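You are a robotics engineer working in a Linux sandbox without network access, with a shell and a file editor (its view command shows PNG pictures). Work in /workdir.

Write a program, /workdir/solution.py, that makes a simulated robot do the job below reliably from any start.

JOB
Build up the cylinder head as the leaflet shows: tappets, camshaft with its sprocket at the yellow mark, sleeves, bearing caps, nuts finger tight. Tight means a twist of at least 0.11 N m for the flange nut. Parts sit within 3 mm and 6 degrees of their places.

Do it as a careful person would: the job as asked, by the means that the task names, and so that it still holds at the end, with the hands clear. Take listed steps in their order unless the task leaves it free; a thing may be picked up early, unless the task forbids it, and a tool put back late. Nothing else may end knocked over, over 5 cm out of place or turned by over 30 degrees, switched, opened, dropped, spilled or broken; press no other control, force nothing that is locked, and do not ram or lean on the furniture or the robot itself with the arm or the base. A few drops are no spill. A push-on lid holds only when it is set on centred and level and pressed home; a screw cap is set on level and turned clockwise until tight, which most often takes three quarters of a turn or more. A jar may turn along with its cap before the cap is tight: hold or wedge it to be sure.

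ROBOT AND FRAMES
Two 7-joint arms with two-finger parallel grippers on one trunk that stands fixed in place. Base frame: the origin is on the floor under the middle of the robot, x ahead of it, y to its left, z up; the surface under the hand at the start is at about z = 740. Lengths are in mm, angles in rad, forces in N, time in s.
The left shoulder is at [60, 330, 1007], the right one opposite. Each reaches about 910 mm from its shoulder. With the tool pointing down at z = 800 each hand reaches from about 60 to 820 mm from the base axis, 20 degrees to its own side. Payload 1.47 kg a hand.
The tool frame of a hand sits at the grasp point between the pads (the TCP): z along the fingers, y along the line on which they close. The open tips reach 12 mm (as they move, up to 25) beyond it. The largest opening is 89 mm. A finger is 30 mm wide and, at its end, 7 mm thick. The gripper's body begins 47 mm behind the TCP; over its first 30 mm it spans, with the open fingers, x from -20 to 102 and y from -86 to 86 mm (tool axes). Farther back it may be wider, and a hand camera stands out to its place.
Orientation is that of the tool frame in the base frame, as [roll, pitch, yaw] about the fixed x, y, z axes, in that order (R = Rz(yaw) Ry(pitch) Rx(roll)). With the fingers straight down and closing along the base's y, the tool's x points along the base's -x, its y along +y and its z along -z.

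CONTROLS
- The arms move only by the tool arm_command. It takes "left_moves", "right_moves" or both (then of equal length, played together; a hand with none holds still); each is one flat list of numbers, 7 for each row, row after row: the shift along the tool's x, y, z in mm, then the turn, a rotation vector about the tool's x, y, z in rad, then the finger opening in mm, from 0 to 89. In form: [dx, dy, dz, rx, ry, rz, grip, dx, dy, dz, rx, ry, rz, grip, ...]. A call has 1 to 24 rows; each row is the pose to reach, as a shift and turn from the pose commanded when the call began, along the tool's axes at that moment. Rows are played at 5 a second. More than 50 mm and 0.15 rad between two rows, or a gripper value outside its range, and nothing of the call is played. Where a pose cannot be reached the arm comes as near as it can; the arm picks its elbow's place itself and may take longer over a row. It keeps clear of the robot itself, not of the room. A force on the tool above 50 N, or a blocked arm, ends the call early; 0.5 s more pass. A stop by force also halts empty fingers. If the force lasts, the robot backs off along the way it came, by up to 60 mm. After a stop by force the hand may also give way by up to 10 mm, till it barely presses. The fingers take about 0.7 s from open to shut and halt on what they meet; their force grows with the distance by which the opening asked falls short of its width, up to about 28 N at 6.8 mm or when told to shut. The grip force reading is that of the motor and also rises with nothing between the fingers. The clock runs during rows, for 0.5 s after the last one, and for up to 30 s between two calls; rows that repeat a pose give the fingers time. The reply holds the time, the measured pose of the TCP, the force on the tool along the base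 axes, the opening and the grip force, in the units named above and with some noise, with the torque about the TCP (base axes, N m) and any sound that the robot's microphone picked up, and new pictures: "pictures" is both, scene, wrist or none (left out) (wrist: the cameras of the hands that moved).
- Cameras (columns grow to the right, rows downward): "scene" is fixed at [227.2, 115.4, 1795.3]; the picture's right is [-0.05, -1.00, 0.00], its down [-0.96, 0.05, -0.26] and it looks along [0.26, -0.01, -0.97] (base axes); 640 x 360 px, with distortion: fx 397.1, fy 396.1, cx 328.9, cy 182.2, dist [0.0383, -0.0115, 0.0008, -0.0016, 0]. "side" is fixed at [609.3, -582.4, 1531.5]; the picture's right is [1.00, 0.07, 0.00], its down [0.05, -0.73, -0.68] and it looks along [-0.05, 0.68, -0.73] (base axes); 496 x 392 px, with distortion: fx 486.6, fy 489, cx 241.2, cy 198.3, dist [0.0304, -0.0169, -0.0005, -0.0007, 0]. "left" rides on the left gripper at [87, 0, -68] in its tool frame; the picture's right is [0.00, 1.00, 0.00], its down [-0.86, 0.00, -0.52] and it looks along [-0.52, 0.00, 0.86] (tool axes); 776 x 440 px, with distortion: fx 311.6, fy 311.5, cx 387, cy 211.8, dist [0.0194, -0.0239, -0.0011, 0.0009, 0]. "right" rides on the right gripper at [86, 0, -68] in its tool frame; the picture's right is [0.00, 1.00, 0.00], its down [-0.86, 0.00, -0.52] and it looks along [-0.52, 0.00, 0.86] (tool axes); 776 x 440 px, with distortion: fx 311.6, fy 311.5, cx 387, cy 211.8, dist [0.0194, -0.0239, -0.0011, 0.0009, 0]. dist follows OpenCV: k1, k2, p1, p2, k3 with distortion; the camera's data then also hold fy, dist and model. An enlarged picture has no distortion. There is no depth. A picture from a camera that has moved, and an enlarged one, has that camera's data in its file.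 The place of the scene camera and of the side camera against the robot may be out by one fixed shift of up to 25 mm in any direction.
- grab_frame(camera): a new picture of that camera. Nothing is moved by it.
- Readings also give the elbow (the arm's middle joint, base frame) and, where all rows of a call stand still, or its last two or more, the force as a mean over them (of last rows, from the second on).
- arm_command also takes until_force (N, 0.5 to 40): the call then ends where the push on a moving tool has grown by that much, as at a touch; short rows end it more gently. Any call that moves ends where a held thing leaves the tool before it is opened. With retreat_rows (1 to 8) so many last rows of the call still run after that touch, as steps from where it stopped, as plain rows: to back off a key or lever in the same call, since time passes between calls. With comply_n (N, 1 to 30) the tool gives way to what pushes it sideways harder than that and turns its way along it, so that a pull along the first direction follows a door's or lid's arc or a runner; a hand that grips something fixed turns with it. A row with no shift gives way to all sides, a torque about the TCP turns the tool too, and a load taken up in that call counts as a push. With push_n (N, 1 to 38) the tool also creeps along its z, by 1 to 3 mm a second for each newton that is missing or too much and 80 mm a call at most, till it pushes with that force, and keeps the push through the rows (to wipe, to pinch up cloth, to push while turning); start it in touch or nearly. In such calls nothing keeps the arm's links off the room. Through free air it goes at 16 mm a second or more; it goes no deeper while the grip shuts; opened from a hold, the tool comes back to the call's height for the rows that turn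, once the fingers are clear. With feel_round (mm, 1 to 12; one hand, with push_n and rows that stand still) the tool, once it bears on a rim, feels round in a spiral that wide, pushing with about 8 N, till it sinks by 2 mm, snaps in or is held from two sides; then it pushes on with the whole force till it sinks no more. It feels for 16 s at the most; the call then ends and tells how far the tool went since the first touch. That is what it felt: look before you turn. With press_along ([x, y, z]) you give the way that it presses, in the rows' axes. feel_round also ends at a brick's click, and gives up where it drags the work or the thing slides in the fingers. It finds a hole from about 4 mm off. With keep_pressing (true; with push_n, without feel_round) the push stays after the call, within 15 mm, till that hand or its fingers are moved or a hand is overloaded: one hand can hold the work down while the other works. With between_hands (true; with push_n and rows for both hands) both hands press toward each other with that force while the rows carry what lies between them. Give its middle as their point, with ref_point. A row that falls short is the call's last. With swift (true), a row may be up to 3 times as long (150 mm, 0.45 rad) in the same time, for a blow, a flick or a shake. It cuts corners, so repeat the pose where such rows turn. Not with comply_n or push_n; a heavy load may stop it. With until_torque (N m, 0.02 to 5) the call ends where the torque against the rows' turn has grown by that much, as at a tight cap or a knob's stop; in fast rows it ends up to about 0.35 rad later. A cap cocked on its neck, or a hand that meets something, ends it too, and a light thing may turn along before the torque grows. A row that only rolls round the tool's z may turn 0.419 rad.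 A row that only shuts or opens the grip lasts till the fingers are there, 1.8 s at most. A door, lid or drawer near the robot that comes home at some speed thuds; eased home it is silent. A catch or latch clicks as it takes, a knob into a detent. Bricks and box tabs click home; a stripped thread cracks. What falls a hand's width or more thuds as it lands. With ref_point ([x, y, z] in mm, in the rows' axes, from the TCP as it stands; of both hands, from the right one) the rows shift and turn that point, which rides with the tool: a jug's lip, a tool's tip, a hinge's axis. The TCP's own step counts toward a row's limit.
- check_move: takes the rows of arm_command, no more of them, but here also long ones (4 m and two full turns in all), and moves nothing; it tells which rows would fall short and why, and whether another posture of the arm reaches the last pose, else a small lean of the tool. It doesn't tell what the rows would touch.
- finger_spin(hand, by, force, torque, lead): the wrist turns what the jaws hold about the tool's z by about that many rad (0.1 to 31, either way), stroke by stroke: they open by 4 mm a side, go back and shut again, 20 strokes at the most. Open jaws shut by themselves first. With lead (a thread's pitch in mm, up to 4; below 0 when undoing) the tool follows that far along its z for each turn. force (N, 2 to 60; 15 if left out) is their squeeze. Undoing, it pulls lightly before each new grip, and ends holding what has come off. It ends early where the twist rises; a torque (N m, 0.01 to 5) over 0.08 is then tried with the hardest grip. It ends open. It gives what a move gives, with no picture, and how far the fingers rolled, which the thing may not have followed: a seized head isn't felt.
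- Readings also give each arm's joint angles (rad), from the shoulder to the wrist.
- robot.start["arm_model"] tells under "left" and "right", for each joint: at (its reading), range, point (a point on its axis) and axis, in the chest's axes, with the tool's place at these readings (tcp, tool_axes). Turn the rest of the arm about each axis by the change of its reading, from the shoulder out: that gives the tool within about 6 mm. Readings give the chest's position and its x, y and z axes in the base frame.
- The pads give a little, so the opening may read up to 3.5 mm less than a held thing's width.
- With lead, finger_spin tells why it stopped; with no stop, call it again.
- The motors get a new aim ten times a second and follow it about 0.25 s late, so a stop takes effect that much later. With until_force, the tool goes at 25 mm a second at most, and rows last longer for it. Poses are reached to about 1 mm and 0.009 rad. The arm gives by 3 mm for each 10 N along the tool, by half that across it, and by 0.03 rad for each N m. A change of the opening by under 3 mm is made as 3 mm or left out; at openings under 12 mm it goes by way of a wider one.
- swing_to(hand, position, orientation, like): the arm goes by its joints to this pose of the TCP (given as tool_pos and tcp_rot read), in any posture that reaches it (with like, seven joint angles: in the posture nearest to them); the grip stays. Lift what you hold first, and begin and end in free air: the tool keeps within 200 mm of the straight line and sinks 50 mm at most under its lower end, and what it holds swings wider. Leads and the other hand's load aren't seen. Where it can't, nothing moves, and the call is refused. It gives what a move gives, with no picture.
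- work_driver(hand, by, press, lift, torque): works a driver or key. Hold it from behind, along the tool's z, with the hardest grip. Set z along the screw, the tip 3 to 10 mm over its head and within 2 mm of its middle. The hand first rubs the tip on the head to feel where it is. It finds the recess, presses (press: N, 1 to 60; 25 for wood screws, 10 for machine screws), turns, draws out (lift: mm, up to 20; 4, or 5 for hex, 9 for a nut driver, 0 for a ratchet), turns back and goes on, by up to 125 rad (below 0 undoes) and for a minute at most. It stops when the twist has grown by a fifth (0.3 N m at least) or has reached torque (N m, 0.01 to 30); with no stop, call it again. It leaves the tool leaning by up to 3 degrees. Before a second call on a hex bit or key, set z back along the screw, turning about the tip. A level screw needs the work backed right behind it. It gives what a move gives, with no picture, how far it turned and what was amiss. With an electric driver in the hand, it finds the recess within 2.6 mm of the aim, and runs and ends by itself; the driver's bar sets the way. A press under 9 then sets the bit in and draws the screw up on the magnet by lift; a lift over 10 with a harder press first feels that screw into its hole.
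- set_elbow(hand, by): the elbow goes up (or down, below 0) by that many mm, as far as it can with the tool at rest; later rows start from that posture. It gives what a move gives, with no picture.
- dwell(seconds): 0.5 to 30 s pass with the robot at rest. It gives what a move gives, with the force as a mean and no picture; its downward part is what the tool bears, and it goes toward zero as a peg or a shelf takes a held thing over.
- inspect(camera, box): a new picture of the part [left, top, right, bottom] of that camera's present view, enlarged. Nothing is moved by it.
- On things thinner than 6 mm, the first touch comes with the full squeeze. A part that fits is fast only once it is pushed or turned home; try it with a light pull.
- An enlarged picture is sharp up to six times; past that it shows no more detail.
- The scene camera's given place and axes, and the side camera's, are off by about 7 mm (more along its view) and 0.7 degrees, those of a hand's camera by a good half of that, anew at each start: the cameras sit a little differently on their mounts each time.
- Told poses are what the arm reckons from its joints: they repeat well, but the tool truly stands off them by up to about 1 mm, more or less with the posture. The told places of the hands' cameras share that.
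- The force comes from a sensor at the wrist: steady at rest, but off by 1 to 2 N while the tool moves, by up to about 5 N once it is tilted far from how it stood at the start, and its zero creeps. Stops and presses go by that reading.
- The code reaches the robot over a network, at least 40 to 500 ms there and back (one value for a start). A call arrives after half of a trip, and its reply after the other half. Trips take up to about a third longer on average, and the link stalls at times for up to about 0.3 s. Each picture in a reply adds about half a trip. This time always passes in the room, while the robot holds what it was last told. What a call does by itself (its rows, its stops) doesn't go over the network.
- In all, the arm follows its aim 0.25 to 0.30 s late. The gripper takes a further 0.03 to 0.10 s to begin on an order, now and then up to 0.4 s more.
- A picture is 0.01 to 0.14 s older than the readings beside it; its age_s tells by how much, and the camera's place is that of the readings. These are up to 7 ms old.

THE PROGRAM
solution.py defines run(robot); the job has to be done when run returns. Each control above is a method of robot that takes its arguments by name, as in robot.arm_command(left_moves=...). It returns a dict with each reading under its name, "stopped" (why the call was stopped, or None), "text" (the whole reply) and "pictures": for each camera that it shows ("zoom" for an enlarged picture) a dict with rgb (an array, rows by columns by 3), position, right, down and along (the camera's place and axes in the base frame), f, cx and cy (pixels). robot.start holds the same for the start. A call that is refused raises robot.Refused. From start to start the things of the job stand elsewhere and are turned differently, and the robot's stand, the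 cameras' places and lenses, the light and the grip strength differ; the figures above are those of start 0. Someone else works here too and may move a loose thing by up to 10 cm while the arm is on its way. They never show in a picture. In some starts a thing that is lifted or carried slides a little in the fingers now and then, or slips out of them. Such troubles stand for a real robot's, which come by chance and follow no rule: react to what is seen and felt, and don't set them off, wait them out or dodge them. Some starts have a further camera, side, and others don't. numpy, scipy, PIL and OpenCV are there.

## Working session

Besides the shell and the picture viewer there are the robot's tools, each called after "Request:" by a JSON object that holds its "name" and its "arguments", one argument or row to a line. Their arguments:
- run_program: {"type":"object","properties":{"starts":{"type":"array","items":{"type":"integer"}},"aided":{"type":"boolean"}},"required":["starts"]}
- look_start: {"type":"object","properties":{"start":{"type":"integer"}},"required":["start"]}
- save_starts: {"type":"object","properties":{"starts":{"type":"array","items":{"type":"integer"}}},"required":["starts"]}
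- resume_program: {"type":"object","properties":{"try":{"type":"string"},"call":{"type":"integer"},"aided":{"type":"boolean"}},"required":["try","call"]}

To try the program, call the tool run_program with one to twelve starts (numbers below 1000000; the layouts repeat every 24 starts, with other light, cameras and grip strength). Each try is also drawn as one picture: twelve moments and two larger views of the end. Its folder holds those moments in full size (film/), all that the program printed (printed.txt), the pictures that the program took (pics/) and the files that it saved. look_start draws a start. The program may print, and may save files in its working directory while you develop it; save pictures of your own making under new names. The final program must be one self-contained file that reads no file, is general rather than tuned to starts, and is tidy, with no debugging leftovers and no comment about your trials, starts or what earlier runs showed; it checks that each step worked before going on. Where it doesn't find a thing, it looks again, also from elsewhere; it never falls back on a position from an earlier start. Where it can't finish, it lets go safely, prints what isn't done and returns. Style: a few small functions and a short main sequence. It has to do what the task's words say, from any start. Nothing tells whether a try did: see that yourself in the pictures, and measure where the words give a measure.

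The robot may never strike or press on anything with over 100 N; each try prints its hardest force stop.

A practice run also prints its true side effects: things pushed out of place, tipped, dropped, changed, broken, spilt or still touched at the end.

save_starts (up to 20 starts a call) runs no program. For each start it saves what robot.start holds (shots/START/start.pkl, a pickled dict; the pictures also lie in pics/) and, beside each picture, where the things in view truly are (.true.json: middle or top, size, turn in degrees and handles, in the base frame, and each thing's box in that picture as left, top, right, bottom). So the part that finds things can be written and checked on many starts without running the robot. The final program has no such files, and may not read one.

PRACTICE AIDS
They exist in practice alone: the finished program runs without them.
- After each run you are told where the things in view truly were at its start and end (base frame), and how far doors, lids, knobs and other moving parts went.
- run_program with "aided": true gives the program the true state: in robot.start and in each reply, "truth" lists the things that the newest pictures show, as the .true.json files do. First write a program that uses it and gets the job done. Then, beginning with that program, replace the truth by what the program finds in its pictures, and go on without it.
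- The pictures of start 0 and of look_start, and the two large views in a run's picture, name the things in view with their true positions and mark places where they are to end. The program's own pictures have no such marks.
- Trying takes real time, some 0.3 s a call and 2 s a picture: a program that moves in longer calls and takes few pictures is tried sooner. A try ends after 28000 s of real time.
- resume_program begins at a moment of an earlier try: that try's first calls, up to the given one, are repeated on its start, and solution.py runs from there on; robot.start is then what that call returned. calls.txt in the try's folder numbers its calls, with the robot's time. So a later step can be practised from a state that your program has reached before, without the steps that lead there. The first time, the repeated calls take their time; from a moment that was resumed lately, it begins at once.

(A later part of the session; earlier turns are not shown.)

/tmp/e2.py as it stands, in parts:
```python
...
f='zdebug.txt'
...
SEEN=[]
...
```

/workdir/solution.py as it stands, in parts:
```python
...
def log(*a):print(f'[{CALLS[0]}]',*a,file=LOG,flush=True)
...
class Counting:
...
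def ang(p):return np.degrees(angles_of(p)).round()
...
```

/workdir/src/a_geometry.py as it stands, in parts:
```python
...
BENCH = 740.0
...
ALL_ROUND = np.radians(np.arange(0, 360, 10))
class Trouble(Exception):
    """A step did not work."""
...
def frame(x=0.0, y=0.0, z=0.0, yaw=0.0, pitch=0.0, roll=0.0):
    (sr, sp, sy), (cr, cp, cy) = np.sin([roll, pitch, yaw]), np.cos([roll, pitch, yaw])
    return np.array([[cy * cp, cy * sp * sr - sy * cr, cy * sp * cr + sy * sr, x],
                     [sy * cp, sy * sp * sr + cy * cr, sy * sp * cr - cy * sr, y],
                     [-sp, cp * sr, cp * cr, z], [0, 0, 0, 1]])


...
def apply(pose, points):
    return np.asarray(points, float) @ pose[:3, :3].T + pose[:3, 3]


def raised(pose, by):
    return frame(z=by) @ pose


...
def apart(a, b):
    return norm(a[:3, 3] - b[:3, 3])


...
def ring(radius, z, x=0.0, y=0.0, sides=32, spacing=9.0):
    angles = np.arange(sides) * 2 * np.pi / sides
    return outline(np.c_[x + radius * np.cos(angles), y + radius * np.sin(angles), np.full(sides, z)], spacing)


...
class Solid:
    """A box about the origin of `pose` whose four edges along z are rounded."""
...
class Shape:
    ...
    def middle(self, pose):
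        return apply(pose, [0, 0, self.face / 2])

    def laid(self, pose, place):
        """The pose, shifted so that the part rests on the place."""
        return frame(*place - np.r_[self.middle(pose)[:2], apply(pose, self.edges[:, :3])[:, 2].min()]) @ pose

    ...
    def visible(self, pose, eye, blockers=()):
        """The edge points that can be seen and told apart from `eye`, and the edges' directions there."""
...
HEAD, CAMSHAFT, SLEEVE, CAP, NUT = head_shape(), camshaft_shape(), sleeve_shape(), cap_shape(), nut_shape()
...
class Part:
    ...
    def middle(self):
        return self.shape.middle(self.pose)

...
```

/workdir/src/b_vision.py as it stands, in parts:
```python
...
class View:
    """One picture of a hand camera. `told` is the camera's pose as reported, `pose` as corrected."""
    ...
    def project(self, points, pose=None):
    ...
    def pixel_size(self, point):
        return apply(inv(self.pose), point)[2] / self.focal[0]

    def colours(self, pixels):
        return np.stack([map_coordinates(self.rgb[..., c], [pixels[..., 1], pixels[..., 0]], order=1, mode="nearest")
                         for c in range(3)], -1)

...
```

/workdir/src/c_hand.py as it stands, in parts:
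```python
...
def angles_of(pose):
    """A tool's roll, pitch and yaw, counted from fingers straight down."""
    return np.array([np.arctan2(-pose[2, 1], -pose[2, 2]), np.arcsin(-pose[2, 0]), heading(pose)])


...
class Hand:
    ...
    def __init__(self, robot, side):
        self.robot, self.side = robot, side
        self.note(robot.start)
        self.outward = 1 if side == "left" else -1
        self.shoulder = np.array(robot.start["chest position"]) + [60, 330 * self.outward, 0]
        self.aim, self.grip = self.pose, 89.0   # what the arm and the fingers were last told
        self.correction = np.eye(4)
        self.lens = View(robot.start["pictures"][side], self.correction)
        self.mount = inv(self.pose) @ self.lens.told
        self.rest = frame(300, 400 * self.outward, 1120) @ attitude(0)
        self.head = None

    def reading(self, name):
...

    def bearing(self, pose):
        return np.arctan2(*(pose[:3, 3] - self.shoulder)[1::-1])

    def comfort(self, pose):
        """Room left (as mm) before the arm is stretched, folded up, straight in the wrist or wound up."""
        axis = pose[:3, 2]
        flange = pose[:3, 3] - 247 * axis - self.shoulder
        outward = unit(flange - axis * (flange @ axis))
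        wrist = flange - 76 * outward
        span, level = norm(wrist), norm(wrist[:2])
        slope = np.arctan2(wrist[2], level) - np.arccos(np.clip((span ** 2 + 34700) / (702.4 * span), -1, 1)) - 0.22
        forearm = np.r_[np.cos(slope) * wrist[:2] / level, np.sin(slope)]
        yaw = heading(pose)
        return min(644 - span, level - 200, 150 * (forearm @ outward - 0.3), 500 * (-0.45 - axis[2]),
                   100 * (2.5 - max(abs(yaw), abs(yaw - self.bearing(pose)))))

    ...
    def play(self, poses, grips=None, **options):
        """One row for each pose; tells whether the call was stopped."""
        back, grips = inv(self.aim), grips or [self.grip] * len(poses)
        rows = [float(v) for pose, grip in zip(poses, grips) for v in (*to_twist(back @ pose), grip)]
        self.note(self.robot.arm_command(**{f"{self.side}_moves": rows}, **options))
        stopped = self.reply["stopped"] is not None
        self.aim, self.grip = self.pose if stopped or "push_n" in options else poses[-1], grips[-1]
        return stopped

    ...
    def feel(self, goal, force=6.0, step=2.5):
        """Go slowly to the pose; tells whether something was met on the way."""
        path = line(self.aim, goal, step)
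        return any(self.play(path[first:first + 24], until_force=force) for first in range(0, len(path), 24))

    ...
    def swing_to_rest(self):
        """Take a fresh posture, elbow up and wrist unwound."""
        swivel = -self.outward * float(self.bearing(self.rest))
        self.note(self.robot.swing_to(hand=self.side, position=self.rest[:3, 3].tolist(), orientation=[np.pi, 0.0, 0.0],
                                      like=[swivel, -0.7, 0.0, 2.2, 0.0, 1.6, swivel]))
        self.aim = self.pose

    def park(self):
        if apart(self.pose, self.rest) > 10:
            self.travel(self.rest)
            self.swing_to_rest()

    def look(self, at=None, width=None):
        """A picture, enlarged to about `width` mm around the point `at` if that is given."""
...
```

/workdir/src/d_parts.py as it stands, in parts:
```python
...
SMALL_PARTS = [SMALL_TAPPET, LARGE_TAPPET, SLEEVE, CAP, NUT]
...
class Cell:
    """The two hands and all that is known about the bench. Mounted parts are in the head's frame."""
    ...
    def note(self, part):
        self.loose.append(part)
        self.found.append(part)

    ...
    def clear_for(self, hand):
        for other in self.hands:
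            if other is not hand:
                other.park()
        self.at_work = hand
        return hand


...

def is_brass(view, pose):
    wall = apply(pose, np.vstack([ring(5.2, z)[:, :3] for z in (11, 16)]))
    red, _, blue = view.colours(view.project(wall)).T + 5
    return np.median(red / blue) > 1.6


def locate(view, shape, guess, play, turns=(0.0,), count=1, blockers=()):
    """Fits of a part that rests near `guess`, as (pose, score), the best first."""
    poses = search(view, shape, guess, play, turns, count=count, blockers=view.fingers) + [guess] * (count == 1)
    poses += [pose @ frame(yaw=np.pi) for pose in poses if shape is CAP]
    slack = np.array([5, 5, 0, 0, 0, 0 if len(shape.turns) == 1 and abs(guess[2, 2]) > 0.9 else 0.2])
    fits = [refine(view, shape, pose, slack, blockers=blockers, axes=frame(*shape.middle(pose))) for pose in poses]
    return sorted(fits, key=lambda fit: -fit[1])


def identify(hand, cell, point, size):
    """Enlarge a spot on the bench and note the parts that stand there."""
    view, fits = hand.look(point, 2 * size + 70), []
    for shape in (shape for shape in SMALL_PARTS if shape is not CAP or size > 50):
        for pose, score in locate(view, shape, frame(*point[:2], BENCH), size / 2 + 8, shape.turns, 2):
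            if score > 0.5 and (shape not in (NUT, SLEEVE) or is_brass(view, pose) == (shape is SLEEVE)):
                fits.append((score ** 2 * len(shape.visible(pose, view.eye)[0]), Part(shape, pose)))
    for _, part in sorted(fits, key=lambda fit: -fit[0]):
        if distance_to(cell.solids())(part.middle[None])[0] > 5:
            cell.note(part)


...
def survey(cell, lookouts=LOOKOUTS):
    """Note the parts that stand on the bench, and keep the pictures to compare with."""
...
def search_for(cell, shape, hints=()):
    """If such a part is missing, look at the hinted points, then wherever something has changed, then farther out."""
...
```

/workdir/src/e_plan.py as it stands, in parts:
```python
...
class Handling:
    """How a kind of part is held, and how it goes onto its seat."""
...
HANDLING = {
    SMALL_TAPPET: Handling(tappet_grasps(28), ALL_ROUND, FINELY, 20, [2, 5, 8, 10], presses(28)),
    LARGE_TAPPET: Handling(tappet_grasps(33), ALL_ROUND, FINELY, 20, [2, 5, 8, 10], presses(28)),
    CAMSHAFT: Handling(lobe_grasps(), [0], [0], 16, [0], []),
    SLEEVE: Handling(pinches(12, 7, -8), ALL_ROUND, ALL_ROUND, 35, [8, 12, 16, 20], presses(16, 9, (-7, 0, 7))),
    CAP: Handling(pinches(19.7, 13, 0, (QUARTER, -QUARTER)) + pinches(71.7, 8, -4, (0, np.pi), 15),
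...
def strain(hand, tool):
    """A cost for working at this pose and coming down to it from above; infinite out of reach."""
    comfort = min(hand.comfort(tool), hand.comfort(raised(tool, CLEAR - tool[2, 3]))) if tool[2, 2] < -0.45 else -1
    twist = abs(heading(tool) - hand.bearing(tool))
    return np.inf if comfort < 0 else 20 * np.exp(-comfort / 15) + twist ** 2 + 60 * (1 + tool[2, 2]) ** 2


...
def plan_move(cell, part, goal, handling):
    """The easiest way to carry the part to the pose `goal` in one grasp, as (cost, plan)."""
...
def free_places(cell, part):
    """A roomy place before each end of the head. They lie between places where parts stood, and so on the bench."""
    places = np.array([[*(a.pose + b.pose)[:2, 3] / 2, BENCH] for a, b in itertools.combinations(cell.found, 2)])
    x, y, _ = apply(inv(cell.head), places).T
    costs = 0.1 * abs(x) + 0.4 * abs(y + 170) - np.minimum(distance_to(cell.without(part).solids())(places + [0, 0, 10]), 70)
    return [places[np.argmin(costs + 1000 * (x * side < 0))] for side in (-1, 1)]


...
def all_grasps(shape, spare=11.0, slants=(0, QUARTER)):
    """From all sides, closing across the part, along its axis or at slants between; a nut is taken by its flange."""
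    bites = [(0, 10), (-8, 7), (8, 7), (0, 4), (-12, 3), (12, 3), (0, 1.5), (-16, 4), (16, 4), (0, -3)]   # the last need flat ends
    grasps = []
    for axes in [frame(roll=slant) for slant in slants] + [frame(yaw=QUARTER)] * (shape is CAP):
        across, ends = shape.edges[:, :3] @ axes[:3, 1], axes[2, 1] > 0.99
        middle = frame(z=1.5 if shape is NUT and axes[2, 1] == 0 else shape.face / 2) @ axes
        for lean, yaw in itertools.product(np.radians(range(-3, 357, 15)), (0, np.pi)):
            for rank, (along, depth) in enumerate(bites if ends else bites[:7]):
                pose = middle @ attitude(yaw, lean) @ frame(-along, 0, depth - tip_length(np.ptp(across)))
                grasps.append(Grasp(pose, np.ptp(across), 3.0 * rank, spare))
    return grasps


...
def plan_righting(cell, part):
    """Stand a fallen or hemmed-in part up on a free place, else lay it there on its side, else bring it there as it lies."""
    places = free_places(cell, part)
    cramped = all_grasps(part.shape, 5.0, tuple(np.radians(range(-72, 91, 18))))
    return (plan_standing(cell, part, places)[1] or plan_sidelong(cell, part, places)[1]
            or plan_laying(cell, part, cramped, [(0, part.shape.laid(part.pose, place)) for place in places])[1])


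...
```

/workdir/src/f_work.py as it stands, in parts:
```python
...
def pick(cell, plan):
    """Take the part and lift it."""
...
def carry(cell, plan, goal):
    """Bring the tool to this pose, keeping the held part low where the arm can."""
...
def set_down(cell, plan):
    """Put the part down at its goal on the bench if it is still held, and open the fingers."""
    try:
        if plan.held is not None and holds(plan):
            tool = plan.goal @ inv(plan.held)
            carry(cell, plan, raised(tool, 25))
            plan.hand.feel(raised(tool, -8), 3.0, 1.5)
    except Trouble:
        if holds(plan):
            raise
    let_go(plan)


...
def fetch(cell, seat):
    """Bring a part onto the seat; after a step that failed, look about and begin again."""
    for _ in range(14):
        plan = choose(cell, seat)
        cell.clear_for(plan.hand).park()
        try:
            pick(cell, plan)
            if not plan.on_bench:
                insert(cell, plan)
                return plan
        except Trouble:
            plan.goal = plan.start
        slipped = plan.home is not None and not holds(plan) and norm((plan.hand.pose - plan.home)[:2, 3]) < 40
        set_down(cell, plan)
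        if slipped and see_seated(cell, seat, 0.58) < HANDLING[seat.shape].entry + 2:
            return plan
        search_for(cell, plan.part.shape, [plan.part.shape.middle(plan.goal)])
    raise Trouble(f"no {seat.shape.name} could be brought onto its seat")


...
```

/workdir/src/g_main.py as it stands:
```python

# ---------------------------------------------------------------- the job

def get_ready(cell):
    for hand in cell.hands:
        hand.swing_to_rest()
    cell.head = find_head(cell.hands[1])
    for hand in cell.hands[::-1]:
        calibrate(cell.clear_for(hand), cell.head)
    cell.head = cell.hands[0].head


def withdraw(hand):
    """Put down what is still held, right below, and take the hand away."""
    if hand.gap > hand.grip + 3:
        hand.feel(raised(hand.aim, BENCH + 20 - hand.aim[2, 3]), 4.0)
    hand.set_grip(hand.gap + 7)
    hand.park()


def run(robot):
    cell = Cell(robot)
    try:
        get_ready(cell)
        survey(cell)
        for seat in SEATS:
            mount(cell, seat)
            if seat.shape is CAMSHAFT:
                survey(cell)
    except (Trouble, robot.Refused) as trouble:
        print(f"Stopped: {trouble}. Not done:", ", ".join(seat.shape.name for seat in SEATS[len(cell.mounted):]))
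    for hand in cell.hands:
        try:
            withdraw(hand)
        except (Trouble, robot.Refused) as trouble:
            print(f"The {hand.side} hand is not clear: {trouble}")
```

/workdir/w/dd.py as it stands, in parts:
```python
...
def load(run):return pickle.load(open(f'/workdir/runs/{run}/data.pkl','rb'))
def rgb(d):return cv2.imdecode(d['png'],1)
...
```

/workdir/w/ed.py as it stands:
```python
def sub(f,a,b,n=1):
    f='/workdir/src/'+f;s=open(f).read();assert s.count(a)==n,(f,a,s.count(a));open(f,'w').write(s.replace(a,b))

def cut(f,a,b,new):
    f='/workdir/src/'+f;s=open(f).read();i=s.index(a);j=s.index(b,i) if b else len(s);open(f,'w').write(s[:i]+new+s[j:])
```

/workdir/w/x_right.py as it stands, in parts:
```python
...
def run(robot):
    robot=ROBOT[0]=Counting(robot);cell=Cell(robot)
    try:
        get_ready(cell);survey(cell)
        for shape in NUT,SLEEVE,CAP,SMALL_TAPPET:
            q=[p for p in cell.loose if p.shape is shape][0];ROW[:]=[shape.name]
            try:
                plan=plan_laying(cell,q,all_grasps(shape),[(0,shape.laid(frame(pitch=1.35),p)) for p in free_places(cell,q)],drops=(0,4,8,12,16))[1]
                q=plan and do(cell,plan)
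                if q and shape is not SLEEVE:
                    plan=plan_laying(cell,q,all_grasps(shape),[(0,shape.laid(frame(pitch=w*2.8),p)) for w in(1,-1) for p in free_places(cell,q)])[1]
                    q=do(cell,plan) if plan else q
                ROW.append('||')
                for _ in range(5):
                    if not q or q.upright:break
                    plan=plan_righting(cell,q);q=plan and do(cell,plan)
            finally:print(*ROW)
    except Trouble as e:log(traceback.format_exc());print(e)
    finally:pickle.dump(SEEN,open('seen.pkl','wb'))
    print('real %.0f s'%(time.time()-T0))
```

View /tmp/id42.jpg

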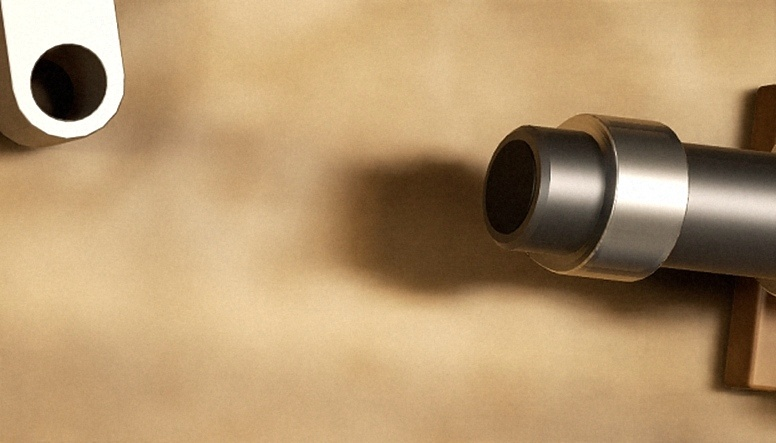

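```bash
cd /workdir && cat w/dd.py | head -50; cat > w/s1.py <<'E'
import sys,glob,pickle
exec(''.join(open(f).read() for f in sorted(glob.glob('/workdir/src/[a-z]_*.py'))))
DEBUG=lambda *a:0
np.set_printoptions(precision=2,suppress=True,linewidth=190)
def unpack(d):
    v=View(dict(d['pic'],rgb=cv2.imdecode(d['png'],1)),d['corr']);v.fingers=[Solid(*s) for s in d['fingers']];return v
if __name__=='__main__':
  for r in sys.argv[1:]:
    out=[];noise=[]
    for s in pickle.load(open(r+'/seen.pkl','rb')):
        if s['who']!='identify':continue
        view=unpack(s);point=s['at'];size=(view.pixel_size(point)*776-70)/2;fits=[]
        g=norm(view.rgb[:,1:]-view.rgb[:,:-1],axis=2);noise.append(np.median(g))
        for shape in (shape for shape in SMALL_PARTS if shape is not CAP or size > 50):
            for pose, score in locate(view, shape, frame(*point[:2], BENCH), size / 2 + 8, shape.turns, 2):
                if score > 0.45 and (shape not in (NUT, SLEEVE) or is_brass(view, pose) == (shape is SLEEVE)):
                    fits.append((score ** 2 * len(shape.visible(pose, view.eye)[0]),score,shape,pose))
        if fits:
            _,score,shape,pose=max(fits,key=lambda f:f[0])
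            ok=any(t['name'].endswith(shape.name) and norm(np.array(t['centre'][:2])-pose[:2,3])<5 for t in s['truth'] or [] if 'centre' in t)
            out.append('%s%s%.2f'%('' if ok else '!!',shape.name[:2],score))
    print(r,'noise %.1f'%np.median(noise),*sorted(out))
E
export OMP_NUM_THREADS=1; (timeout 500 python3 w/s1.py runs/030_* > /tmp/a.txt &  timeout 500 python3 w/s1.py runs/031_* >/tmp/b.txt; wait); cat /tmp/a.txt /tmp/b.txt
```

```text
import sys;exec(open('/workdir/w/plan1.py').read().split("if __name__")[0].replace('def search_for(*a):pass',''))
DEBUG=lambda *a:0
SH={s.name:s for s in(SMALL_TAPPET,LARGE_TAPPET,SLEEVE,CAP,NUT,CAMSHAFT)}
def load(run):return pickle.load(open(f'/workdir/runs/{run}/data.pkl','rb'))
def rgb(d):return cv2.imdecode(d['png'],1)
def view(d):
    v=View(dict(d['pic'],rgb=rgb(d)),d['corr']);v.fingers=[s.moved(d['tool']) for s in finger_solids(d['gap'])];v.raw=rgb(d);return v
def cell_of(run,st):
    r=R();r.start=pickle.load(open(f'shots/{int(run.split("start")[1])%24}/start.pkl','rb'));c=Cell(r);c.head=st['head']
    c.loose=[Part(SH[n],p) for n,p in st['loose']];c.mounted=[Part(SH[n],p) for n,p in st['mounted']];c.rest=[Solid(*s) for s in st['rest']];c.found=[Part(SH[n],p) for n,p in st.get('found',[])]
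    for h in c.hands:h.head=c.head
    return c
def dots(im,v,pts,col=(0,255,0),k=1):
    for u in v.project(pts):
        if abs(u).max()<3000:cv2.circle(im,(int((u[0]*k+(k-1)/2)*16),int((u[1]*k+(k-1)/2)*16)),14,col,-1,cv2.LINE_AA,4)
    return im
def mont(ims,cols,f='w/a.png'):
    ims=list(ims);ims+=[ims[0]*0]*(-len(ims)%cols);cv2.imwrite(f,np.vstack([np.hstack(ims[i:i+cols]) for i in range(0,len(ims),cols)]))
RUNS=[f'029_start{s}' for s in(9,13,15,16,17,19,23,3)]
runs/030_start12 noise 0.7 be0.91 be0.92 la0.83 la0.85 la0.88 nu0.94 nu0.95 nu0.95 nu0.97 sl1.00 sl1.00 sm0.72 sm0.79 sm0.88
runs/030_start16 noise 1.0 !!sl0.47 be0.87 be0.96 la0.80 la0.82 la0.82 la0.83 nu0.92 nu0.93 nu0.93 nu0.94 sl0.98 sl0.98 sm0.62 sm0.79 sm0.86
runs/030_start21 noise 0.6 be0.89 be0.92 la0.77 la0.83 la0.87 nu0.80 nu0.91 nu0.94 nu0.95 nu0.99 sl0.97 sl0.98 sm0.66 sm0.68 sm0.86
runs/030_start22 noise 1.0 be0.85 be0.90 la0.83 la0.85 la0.85 la0.89 la0.91 nu0.91 nu0.93 nu0.93 nu0.96 sl0.97 sl0.97 sm0.72 sm0.78 sm0.81
runs/031_start0 noise 0.8 be0.89 be0.90 la0.80 la0.82 la0.83 nu0.84 nu0.90 nu0.92 nu0.96 sl0.88 sl1.00 sm0.86 sm0.87 sm0.97
runs/031_start13 noise 0.6 be0.79 be0.87 la0.82 la0.82 la0.83 nu0.91 nu0.93 nu0.93 nu0.94 nu0.98 sl0.99 sl0.99 sm0.73 sm0.88 sm0.88
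runs/031_start14 noise 1.0 !!be0.80 !!sm0.49 be0.88 la0.84 la0.84 la0.86 nu0.94 nu0.94 nu0.96 nu0.98 sl0.95 sl0.96 sm0.55 sm0.78 sm0.82
runs/031_start20 noise 0.6 be0.85 be0.92 la0.78 la0.79 la0.85 nu0.90 nu0.92 nu0.93 nu0.95 sl0.96 sl1.00 sm0.74 sm0.77 sm0.80
```

```bash
cd /workdir && python3 - <<'E'
exec(open('/workdir/w/ed.py').read())
s=open('w/s1.py').read()
s=s.replace("out.append('%s%s%.2f'%('' if ok else '!!',shape.name[:2],score))","red,_,blue=view.colours(view.project(apply(pose,np.vstack([ring(5.2,shape.face-z)[:,:3] for z in(0,5)])))).T+5;out.append('%s%s%.1f'%('' if ok else '!!',shape.name[:2],np.median(red/blue)))")
open('w/s2.py','w').write(s)
E
export OMP_NUM_THREADS=1; (timeout 500 python3 w/s2.py runs/030_* > /tmp/a.txt &  timeout 500 python3 w/s2.py runs/031_* >/tmp/b.txt; wait); cat /tmp/a.txt /tmp/b.txt; cat w/ed.py
```

```text
runs/030_start12 noise 0.7 be1.1 be1.2 la1.0 la1.0 la1.0 nu0.9 nu0.9 nu0.9 nu0.9 sl3.1 sl3.2 sm0.9 sm0.9 sm0.9
runs/030_start16 noise 1.0 !!sl2.3 be1.2 be1.2 la1.1 la1.2 la1.2 la1.2 nu1.1 nu1.1 nu1.1 nu1.2 sl4.2 sl4.7 sm1.2 sm1.3 sm1.4
runs/030_start21 noise 0.6 be1.0 be1.1 la1.0 la1.0 la1.1 nu1.0 nu1.0 nu1.0 nu1.0 nu1.0 sl2.9 sl3.3 sm1.0 sm1.0 sm1.0
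runs/030_start22 noise 1.0 be1.0 be1.0 la1.0 la1.0 la1.0 la1.0 la1.0 nu0.9 nu0.9 nu0.9 nu0.9 sl3.2 sl3.3 sm0.9 sm0.9 sm0.9
runs/031_start0 noise 0.8 be1.1 be1.2 la1.0 la1.0 la1.1 nu1.0 nu1.0 nu1.0 nu1.0 sl3.2 sl3.3 sm1.0 sm1.0 sm1.0
runs/031_start13 noise 0.6 be1.1 be1.1 la1.1 la1.1 la1.2 nu1.1 nu1.1 nu1.1 nu1.1 nu1.2 sl1.9 sl4.6 sm1.1 sm1.1 sm1.2
runs/031_start14 noise 1.0 !!be1.1 !!sm2.8 be1.2 la1.0 la1.1 la1.2 nu1.1 nu1.2 nu1.2 nu1.2 sl3.4 sl3.9 sm1.1 sm1.1 sm1.1
runs/031_start20 noise 0.6 be1.1 be1.2 la1.0 la1.0 la1.2 nu1.1 nu1.1 nu1.1 nu1.1 sl3.3 sl3.3 sm1.0 sm1.1 sm1.1
def sub(f,a,b,n=1):
    f='/workdir/src/'+f;s=open(f).read();assert s.count(a)==n,(f,a,s.count(a));open(f,'w').write(s.replace(a,b))

def cut(f,a,b,new):
    f='/workdir/src/'+f;s=open(f).read();i=s.index(a);j=s.index(b,i) if b else len(s);open(f,'w').write(s[:i]+new+s[j:])
```

```bash
cd /workdir && python3 - <<'E'
exec(open('/workdir/w/ed.py').read())
cut('d_parts.py','def is_brass','def locate','''def is_brass(view, shape, pose):
    top = apply(pose, np.vstack([ring(5.2, shape.face - depth)[:, :3] for depth in (0, 5)]))
    red, _, blue = view.colours(view.project(top)).T + 5
    return np.median(red / blue) > 1.7


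''')
sub('d_parts.py','if score > 0.5 and (shape not in (NUT, SLEEVE) or is_brass(view, pose) == (shape is SLEEVE)):','if score > 0.5 and is_brass(view, shape, pose) == (shape is SLEEVE):')
sub('c_hand.py','''        self.head = None
''','''        self.head, self.shunned = None, []   # the head as this arm reckons it, and poses at which a step failed
''')
sub('c_hand.py','''is stretched, folded up, straight''','''is stretched, folded up, against the trunk, straight''')
sub('c_hand.py','level - 200, 150','level - 200, flange[0] - 120, 150')
sub('c_hand.py','''        self.note(self.robot.arm_command(**{f"{self.side}_moves": rows}, **options))
''','''        self.order(self.robot.arm_command, **{f"{self.side}_moves": rows}, **options)
''')
sub('c_hand.py','''    def bearing(self''','''    def order(self, control, **arguments):
        try:
            self.note(control(**arguments))
        except self.robot.Refused as refusal:
            raise Trouble(f"the {self.side} arm refused: {refusal}") from refusal

    def bearing(self''')
sub('c_hand.py','''        self.note(self.robot.swing_to(hand=self.side, position=self.rest[:3, 3].tolist(), orientation=[np.pi, 0.0, 0.0],
                                      like=[swivel, -0.7, 0.0, 2.2, 0.0, 1.6, swivel]))
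''','''        self.order(self.robot.swing_to, hand=self.side, position=self.rest[:3, 3].tolist(), orientation=[np.pi, 0.0, 0.0],
                   like=[swivel, -0.7, 0.0, 2.2, 0.0, 1.6, swivel])
''')
sub('g_main.py','(Trouble, robot.Refused)','Trouble',2)
sub('e_plan.py','''    return np.inf if comfort < 0 else 20 * np.exp(-comfort / 15) + twist ** 2 + 60 * (1 + tool[2, 2]) ** 2
''','''    failures = sum(apart(pose, tool) < 60 and norm((pose - tool)[:3, :3]) < 0.5 for pose in hand.shunned)
    return np.inf if comfort < 0 else 20 * np.exp(-comfort / 15) + twist ** 2 + 60 * (1 + tool[2, 2]) ** 2 + 10 * failures
''')
sub('f_work.py','''            plan.goal = plan.start
''','''            plan.goal = plan.start
            plan.hand.shunned.append(plan.hand.aim)
''')
sub('f_work.py','''            plan.hand.feel(raised(tool, -8), 3.0, 1.5)
''','''            for force in 3.0, 5.0, 7.0:
                if plan.hand.pose[2, 3] > tool[2, 3] + 7:
                    plan.hand.feel(raised(tool, -8), force, 1.5)
''')
E
cat > w/x_small.py <<'E'

def snap(plan,tag):
    v=plan.hand.look(plan.part.shape.middle(plan.hand.pose@plan.held),70)
    im=v.picture['rgb'][:,:,::-1].copy()
    for u in v.project(plan.part.shape.visible(plan.hand.pose@plan.held,v.eye,v.fingers)[0][::3]):cv2.circle(im,(int(u[0]),int(u[1])),1,(0,255,0),-1)
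    cv2.putText(im,'%d %s %.1f'%(CALLS[0],tag,plan.hand.gap),(5,30),0,1,(0,0,255),2);cv2.imwrite('s%04d.jpg'%CALLS[0],im)
def tip(cell,q,amount):
    for place in free_places(cell,q):
        gs=[g for g in HANDLING[q.shape].grasps if angles_of(g.pose)[1]>0.3]
        plan=plan_move(cell,q,raised(q.shape.laid(frame(pitch=-amount),place),12),Handling(gs,HANDLING[q.shape].pick_turns,ALL_ROUND,0,[0,4,8,12],[]))[1]
        if plan:return plan
def do(cell,plan,watch=False):
    cell.clear_for(plan.hand).park();known=[p for p in cell.loose if p is not plan.part];note=''
    try:
        pick(cell,plan)
        if watch:
            snap(plan,'lifted');carry(cell,plan,raised(plan.goal@inv(plan.held),25));snap(plan,'carried')
    except Trouble as e:plan.goal=plan.start;note=str(e)[-45:-25]
    set_down(cell,plan);search_for(cell,plan.part.shape,[plan.part.shape.middle(plan.goal)])
    new=[p for p in cell.loose if p not in known and p.shape is plan.part.shape]
    bite=plan.part.shape.middle(inv(plan.grasp.pose))
    ROW.append('%s%d>%d b(%.0f,%.0f,w%.0f) %s want%.1f got%s;'%(plan.hand.side[0],ang(plan.start@plan.grasp.pose)[1],ang(plan.goal@plan.grasp.pose)[1],bite[0],25-bite[2],plan.grasp.width,note,plan.goal[2,2],'%.1f'%new[0].pose[2,2] if new else None))
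    return new[0] if new else None
ROW=[]
def run(robot):
    robot=ROBOT[0]=Counting(robot);cell=Cell(robot)
    try:
        get_ready(cell);survey(cell)
        for shape in (NUT,SLEEVE)*2:
            ROW[:]=[shape.name]
            try:
                plan=next(filter(None,(tip(cell,p,1.35) for p in cell.loose[::-1] if p.shape is shape and p.upright)),None)
                q=plan and do(cell,plan)
                ROW.append('||')
                for _ in range(4):
                    if not q or q.upright:break
                    plan=plan_righting(cell,q);q=plan and do(cell,plan,True)
            finally:print(*ROW)
    except Trouble as e:log(traceback.format_exc());print(e)
    finally:pickle.dump(SEEN,open('seen.pkl','wb'))
    print('real %.0f s'%(time.time()-T0))
E
python3 - <<'E'
exec(open('/workdir/w/ed.py').read())
sub('e_plan.py',"bites = [(0, 10), (-8, 7), (8, 7), (0, 4), (-12, 3), (12, 3), (0, 1.5), (-16, 4), (16, 4), (0, -3)]   # the last need flat ends","bites = [(0, 10), (-8, 7), (8, 7), (-9.5, 5.5), (9.5, 5.5), (0, 4.5), (-11, 4), (11, 4), (0, 1.5),\n             (-16, 4), (16, 4), (0, -3)]   # the last three need flat ends")
sub('e_plan.py',"bites[:7]","bites[:-3]")
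E
./dbuild.py extra=w/x_small.py; cat w/d6.py; OMP_NUM_THREADS=1 timeout 500 python3 w/d6.py 1 10
```

```text
exec(open('w/dd.py').read())
rng=np.random.default_rng(int(sys.argv[1]))
def show(c,q):
    c.loose.append(q);t0=time.time();row=[]
    for k in range(4):
        pl=plan_righting(c,q)
        if not pl:row.append('NONE');break
        g=apply(inv(pl.grasp.pose),q.shape.middle(np.eye(4)))
        row.append(f"{pl.hand.side[0]} w{pl.grasp.width:.0f}{'E' if abs(pl.grasp.pose[2,1])>.5 else ''} b{pl.grasp.cost/3:.0f} {np.degrees(angles_of(pl.start@pl.grasp.pose)).astype(int)}>{np.degrees(angles_of(pl.goal@pl.grasp.pose)).astype(int)} s{pl.grasp.spare} d{pl.drop} z{pl.goal[2,2]:.1f}")
        c.loose.remove(q);p=pl.goal;z=p[2,2];want=0 if z>.75 or z<-.8 and q.shape is SLEEVE else np.pi if z<-.8 else 1.8 if q.shape is NUT else QUARTER
        ax=np.cross([0,0,1],p[:3,2]+[1e-4,0,0]);p=from_twist(np.r_[0,0,0,unit(ax)*(want-np.arccos(np.clip(z,-1,1)))])@p
        q=Part(q.shape,q.shape.laid(p,np.r_[q.shape.middle(pl.goal)[:2],BENCH]));c.loose.append(q)
        if q.upright:break
    c.loose.remove(q);return ' | '.join(row)+' t%.0f'%(time.time()-t0)
for n in range(int(sys.argv[2])):
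    s=int(rng.integers(24));c=make(s);shape=[NUT,SLEEVE,CAP,NUT][n%4];k={NUT:11,SLEEVE:7,CAP:9}[shape]
    cam=[p for p in c.loose if p.shape is CAMSHAFT][0];c.mounted=SEATS[:k];c.loose=[p for p in c.loose if p.shape not in [x.shape for x in c.mounted]]
    src=[p for p in c.loose if p.shape is shape][rng.integers(2)];c.loose.remove(src)
    tilt=[frame(roll=1.83) if shape is NUT else frame(pitch=QUARTER),frame(pitch=np.pi)][int(rng.random()<.3)]
    while 1:
        f=rng.random();pt=src.pose[:3,3]*(1-f)+c.head[:3,3]*f+np.r_[rng.normal(size=2)*25,0];x,y,_=apply(inv(c.head),pt)
        pt[2]=BENCH+(58 if abs(x)<142 and abs(y)<51 else 0);pose=shape.laid(frame(yaw=rng.random()*7)@tilt,pt)
        if y<70 and distance_to(c.solids())(apply(pose,shape.edges[:,:3])+[0,0,.6]).min()>.5:break
    print(s,shape.name[:3],(int(x),int(y)),'z%.0f'%pose[2,2],show(c,Part(shape,pose)),flush=True)
11 nut (178, -37) z-0 NONE t40
6 sle (-179, -124) z0 l w16E b8 [  0   3 -88]>[  0   3 -30] s11.0 d4 z0.0 | l w12 b6 [  0 -57  59]>[ 0 10  0] s11.0 d6 z0.9 t33
23 bea (-226, -23) z0 l w74 b2 [ 0  3 44]>[  0   3 -35] s5.0 d4 z0.0 | r w72 b3 [  0 -41 126]>[ 0 25 99] s11.0 d6 z0.9 t11
21 nut (6, -24) z-0 NONE t58
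11 nut (85, -40) z-0 l w12E b9 [ 23 -49   6]>[ 17 -40  18] s11.0 d4 z-0.2 | r w18 b6 [  0 -55 120]>[ 0 10 39] s11.0 d6 z0.8 t43
18 sle (-180, -73) z-1 l w12 b4 [  0   2 -89]>[  0   2 -40] s11.0 d3 z-1.0 t11
12 bea (-235, 23) z0 l w72 b3 [  0 -41 -54]>[   0   25 -100] s11.0 d6 z0.9 t1
17 nut (-5, -31) z-0 NONE t101
2 nut (215, 42) z-1 r w18 b8 [   0   18 -131]>[  0 -50 119] s11.0 d8 z-0.4 | r w18 b6 [  0 -55 -60]>[ 0 10 39] s11.0 d6 z0.8 t33
14 sle (-199, -122) z0 r w16E b7 [ 0  3 17]>[ 0  3 30] s11.0 d4 z0.0 | r w12 b6 [  0 -56 -59]>[ 0 10 59] s11.0 d6 z-0.9 t24
```

Request:
{"name": "run_program", "arguments": {
  "starts": [1,3,4,6],
  "aided": true
}}

```text
start 1: the program ran to its end; ended at 1097 s after 423 calls; force stops 0; side effects: none; picture: runs/032_start1/film.png
truly, at the start (base frame, mm): small tappet middle [458.0, 168.0, 754.0], turned -21.0 degrees; large tappet middle [477.0, -54.0, 754.0], turned -102.0 degrees; large tappet middle [510.0, -229.0, 754.0], turned -111.0 degrees; small tappet middle [475.0, 92.0, 754.0], turned -133.0 degrees; small tappet middle [475.0, 16.0, 754.0], turned -159.0 degrees; large tappet middle [451.0, -239.0, 754.0], turned -104.0 degrees; camshaft middle [546.0, -7.0, 774.0], turned -89.0 degrees; dowel sleeve middle [555.0, 260.0, 748.0], turned -161.0 degrees; bearing cap middle [614.0, 304.0, 750.0], turned 85.0 degrees; dowel sleeve middle [515.0, 221.0, 748.0], turned -95.0 degrees; bearing cap middle [636.0, 236.0, 750.0], turned 73.0 degrees; flange nut middle [624.0, -197.0, 746.0], turned -157.0 degrees; flange nut middle [745.0, -246.0, 746.0], turned 91.0 degrees; flange nut middle [636.0, -315.0, 746.0], turned -16.0 degrees; flange nut middle [776.0, -197.0, 746.0], turned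 158.0 degrees; camshaft rest middle [545.0, 9.0, 757.0], turned -89.0 degrees
truly, at the end (base frame, mm): small tappet middle [457.0, 167.0, 754.0], turned -22.0 degrees; large tappet middle [477.0, -53.0, 754.0], turned -102.0 degrees; large tappet middle [510.0, -229.0, 754.0], turned -111.0 degrees; small tappet middle [475.0, 92.0, 754.0], turned -133.0 degrees; small tappet middle [475.0, 16.0, 754.0], turned -159.0 degrees; large tappet middle [451.0, -239.0, 754.0], turned -104.0 degrees; camshaft middle [546.0, -7.0, 774.0], turned -89.0 degrees; dowel sleeve middle [516.0, 173.0, 748.0], turned -164.0 degrees; bearing cap middle [614.0, 304.0, 750.0], turned 85.0 degrees; dowel sleeve middle [515.0, 221.0, 748.0], turned -95.0 degrees; bearing cap middle [636.0, 236.0, 750.0], turned 73.0 degrees; flange nut middle [624.0, -197.0, 746.0], turned -157.0 degrees; flange nut middle [745.0, -246.0, 746.0], turned 91.0 degrees; flange nut middle [469.0, -148.0, 748.0], turned -151.0 degrees; flange nut middle [489.0, -102.0, 746.0], turned 53.0 degrees; camshaft rest middle [545.0, 9.0, 757.0], turned -89.0 degrees
nut r22>-55 b(10,-0,w13)  want0.2 got-0.2; || r-7>2 b(0,-3,w12)  want0.8 got-0.2; l-27>3 b(-16,4,w12)  want-0.2 got-0.1; l-60>-60 b(-13,8,w16) l; the commanded pos want-0.1 got-1.0; r-56>20 b(-13,3,w16)  want-0.2 got-0.2;
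sleeve l22>-55 b(8,1,w12)  want0.2 got0.0; || l1>3 b(0,2,w16)  want0.0 got0.0; l5>3 b(0,2,w16)  want0.0 got0.0; l-57>10 b(-11,4,w12)  want-0.9 got1.0;
nut r22>-55 b(10,-0,w13)  want0.2 got-0.2; || l-6>2 b(-0,-3,w12)  want0.8 got-0.2; r0>1 b(15,3,w16)  want-0.2 got-0.1; r-49>11 b(-14,7,w16)  want0.8 got1.0;
sleeve l22>-55 b(8,1,w12)  want0.2 got0.1; || l14>3 b(0,-3,w16)  want0.0 got0.1; l-8>3 b(0,-3,w16)  want0.0 got0.0; l-57>10 b(-11,4,w12)  want-0.9 got1.0;
real 1726 s

start 3: the program ran to its end; ended at 870 s after 319 calls; force stops 0; side effects: none; picture: runs/032_start3/film.png
truly, at the start (base frame, mm): small tappet middle [418.0, 199.0, 754.0], turned 176.0 degrees; large tappet middle [383.0, -56.0, 754.0], turned -93.0 degrees; large tappet middle [395.0, -120.0, 754.0], turned -94.0 degrees; small tappet middle [420.0, 142.0, 754.0], turned -103.0 degrees; small tappet middle [387.0, 28.0, 754.0], turned 73.0 degrees; large tappet middle [370.0, -208.0, 754.0], turned -116.0 degrees; camshaft middle [488.0, -43.0, 774.0], turned -97.0 degrees; dowel sleeve middle [443.0, 272.0, 748.0], turned -118.0 degrees; bearing cap middle [746.0, 221.0, 750.0], turned 162.0 degrees; dowel sleeve middle [477.0, 238.0, 748.0], turned -125.0 degrees; bearing cap middle [593.0, 222.0, 750.0], turned -87.0 degrees; flange nut middle [572.0, -224.0, 746.0], turned -64.0 degrees; flange nut middle [705.0, -224.0, 746.0], turned 36.0 degrees; flange nut middle [612.0, -304.0, 746.0], turned 17.0 degrees; flange nut middle [476.0, -307.0, 746.0], turned -168.0 degrees; camshaft rest middle [490.0, -27.0, 757.0], turned -97.0 degrees
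truly, at the end (base frame, mm): small tappet middle [418.0, 199.0, 754.0], turned 176.0 degrees; large tappet middle [383.0, -56.0, 754.0], turned -93.0 degrees; large tappet middle [395.0, -120.0, 754.0], turned -94.0 degrees; small tappet middle [419.0, 143.0, 754.0], turned -102.0 degrees; small tappet middle [387.0, 28.0, 754.0], turned 73.0 degrees; large tappet middle [370.0, -208.0, 754.0], turned -116.0 degrees; camshaft middle [488.0, -43.0, 774.0], turned -97.0 degrees; dowel sleeve middle [453.0, 85.0, 746.0], turned 23.0 degrees; bearing cap middle [746.0, 221.0, 750.0], turned 162.0 degrees; dowel sleeve middle [477.0, 238.0, 748.0], turned -125.0 degrees; bearing cap middle [593.0, 222.0, 750.0], turned -87.0 degrees; flange nut middle [572.0, -224.0, 746.0], turned -64.0 degrees; flange nut middle [425.0, -264.0, 746.0], turned 110.0 degrees; flange nut middle [612.0, -304.0, 746.0], turned 17.0 degrees; flange nut middle [476.0, -307.0, 746.0], turned -168.0 degrees; camshaft rest middle [490.0, -27.0, 757.0], turned -97.0 degrees
nut r22>-55 b(10,-0,w13)  want0.2 got-0.2; || r-55>11 b(-14,7,w17)  want0.8 got1.0;
sleeve l22>-55 b(8,1,w12)  want0.2 got0.0; || l-56>10 b(-11,4,w12)  want0.9 got1.0;
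nut r22>-55 b(10,-0,w13)  want0.2 got-0.2; || r9>2 b(-0,-3,w12)  want0.8 got-0.2; r12>2 b(0,-3,w12)  want0.8 got1.0;
TROUBLE 278 pick a part has been moved
sleeve l22>-55 b(8,1,w12)  want0.2 got0.0; || r2>2 b(0,2,w20)  want0.0 got0.0; r3>3 b(0,2,w20)  want0.0 got0.0; r3>3 b(0,2,w20)  want0.0 got0.0; r2>2 b(0,2,w16)  want0.0 got0.0;
real 1349 s

start 4: the program ran to its end; ended at 690 s after 266 calls; force stops 0; side effects: none; picture: runs/032_start4/film.png
truly, at the start (base frame, mm): small tappet middle [458.0, 161.0, 754.0], turned 2.0 degrees; large tappet middle [465.0, -25.0, 754.0], turned 150.0 degrees; large tappet middle [539.0, -204.0, 754.0], turned -76.0 degrees; small tappet middle [423.0, 81.0, 754.0], turned 74.0 degrees; small tappet middle [482.0, 93.0, 754.0], turned -16.0 degrees; large tappet middle [464.0, -154.0, 754.0], turned 51.0 degrees; camshaft middle [576.0, -9.0, 774.0], turned -84.0 degrees; dowel sleeve middle [491.0, 280.0, 748.0], turned 35.0 degrees; bearing cap middle [752.0, 256.0, 750.0], turned -13.0 degrees; dowel sleeve middle [526.0, 227.0, 748.0], turned -1.0 degrees; bearing cap middle [660.0, 268.0, 750.0], turned 156.0 degrees; flange nut middle [614.0, -208.0, 746.0], turned 132.0 degrees; flange nut middle [824.0, -245.0, 746.0], turned -152.0 degrees; flange nut middle [546.0, -300.0, 746.0], turned 147.0 degrees; flange nut middle [759.0, -314.0, 746.0], turned -105.0 degrees
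truly, at the end (base frame, mm): small tappet middle [458.0, 161.0, 754.0], turned 2.0 degrees; large tappet middle [465.0, -25.0, 754.0], turned 150.0 degrees; large tappet middle [539.0, -204.0, 754.0], turned -76.0 degrees; small tappet middle [423.0, 81.0, 754.0], turned 74.0 degrees; small tappet middle [482.0, 93.0, 754.0], turned -16.0 degrees; large tappet middle [464.0, -154.0, 754.0], turned 51.0 degrees; camshaft middle [576.0, -9.0, 774.0], turned -84.0 degrees; dowel sleeve middle [544.0, 178.0, 748.0], turned 15.0 degrees; bearing cap middle [752.0, 256.0, 750.0], turned -13.0 degrees; dowel sleeve middle [526.0, 227.0, 748.0], turned -1.0 degrees; bearing cap middle [660.0, 268.0, 750.0], turned 156.0 degrees; flange nut middle [614.0, -208.0, 746.0], turned 132.0 degrees; flange nut middle [824.0, -245.0, 746.0], turned -152.0 degrees; flange nut middle [501.0, 31.0, 746.0], turned -18.0 degrees; flange nut middle [759.0, -314.0, 746.0], turned -105.0 degrees; camshaft rest middle [574.0, 7.0, 757.0], turned -84.0 degrees
nut r22>-55 b(10,-0,w13)  want0.2 got-0.2; || l-10>2 b(0,-3,w12)  want0.8 got1.0;
sleeve l22>-55 b(8,1,w12)  want0.2 got0.0; || l-57>10 b(-11,4,w12)  want-0.9 got1.0;
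nut l22>-55 b(10,-0,w13)  want0.2 got-0.1; || l-46>11 b(-14,7,w16)  want0.8 got1.0;
sleeve l22>-55 b(8,1,w12)  want0.2 got0.0; || l5>3 b(0,2,w16)  want0.0 got0.0; l3>3 b(-0,2,w12)  want0.0 got0.0; l-57>10 b(-11,4,w12)  want-0.9 got1.0;
real 1016 s

start 6: the program ran to its end; ended at 1231 s after 474 calls; force stops 0; side effects: none; picture: runs/032_start6/film.png
truly, at the start (base frame, mm): small tappet middle [443.0, 110.0, 754.0], turned -67.0 degrees; large tappet middle [425.0, -74.0, 754.0], turned 167.0 degrees; large tappet middle [459.0, -134.0, 754.0], turned -88.0 degrees; small tappet middle [433.0, 56.0, 754.0], turned -95.0 degrees; small tappet middle [461.0, -10.0, 754.0], turned 135.0 degrees; large tappet middle [505.0, -186.0, 754.0], turned 29.0 degrees; camshaft middle [539.0, 8.0, 774.0], turned -87.0 degrees; dowel sleeve middle [453.0, 183.0, 748.0], turned 44.0 degrees; bearing cap middle [598.0, 236.0, 750.0], turned -142.0 degrees; dowel sleeve middle [498.0, 249.0, 748.0], turned 56.0 degrees; bearing cap middle [675.0, 234.0, 750.0], turned -163.0 degrees; flange nut middle [523.0, -239.0, 746.0], turned -83.0 degrees; flange nut middle [616.0, -239.0, 746.0], turned -176.0 degrees; flange nut middle [554.0, -322.0, 746.0], turned 149.0 degrees; flange nut middle [692.0, -238.0, 746.0], turned -176.0 degrees; camshaft rest middle [537.0, 24.0, 757.0], turned -87.0 degrees
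truly, at the end (base frame, mm): 
nut r22>-55 b(10,-0,w13)  want0.2 got-0.2; || r-9>2 b(-0,-3,w12)  want0.8 got-0.0; l3>2 b(-0,-3,w12)  want0.8 got-0.1; l6>2 b(-0,-3,w12)  want0.8 got-0.1; l-1>2 b(0,-3,w12)  want0.8 got-0.1;
TROUBLE 202 pick a part has been moved
sleeve l22>-55 b(8,1,w12)  want0.2 got0.0; || r6>6 b(0,2,w16)  want0.0 got0.0; r4>4 b(0,2,w16)  want0.0 got0.0; r2>2 b(0,2,w12)  want0.0 got0.0; r15>-49 b(0,2,w12)  want0.9 got1.0;
nut r22>-55 b(10,-0,w13)  want0.2 got-0.1; || l6>-12 b(-0,-3,w12)  want-0.2 got-0.1; r-5>1 b(-5,5,w16)  want-0.2 got-0.1; l-5>1 b(4,1,w16)  want-0.2 got-0.2; l0>1 b(4,1,w16)  want-0.2 got-0.2;
sleeve l22>-55 b(8,1,w12)  want0.2 got0.0; || l3>3 b(0,2,w16)  want0.0 got0.0; l1>1 b(0,5,w16)  want0.0 got0.0; l-1>-1 b(0,2,w16)  want0.0 got0.0; l17>-49 b(0,2,w12)  want0.9 got1.0;
real 2068 s
```

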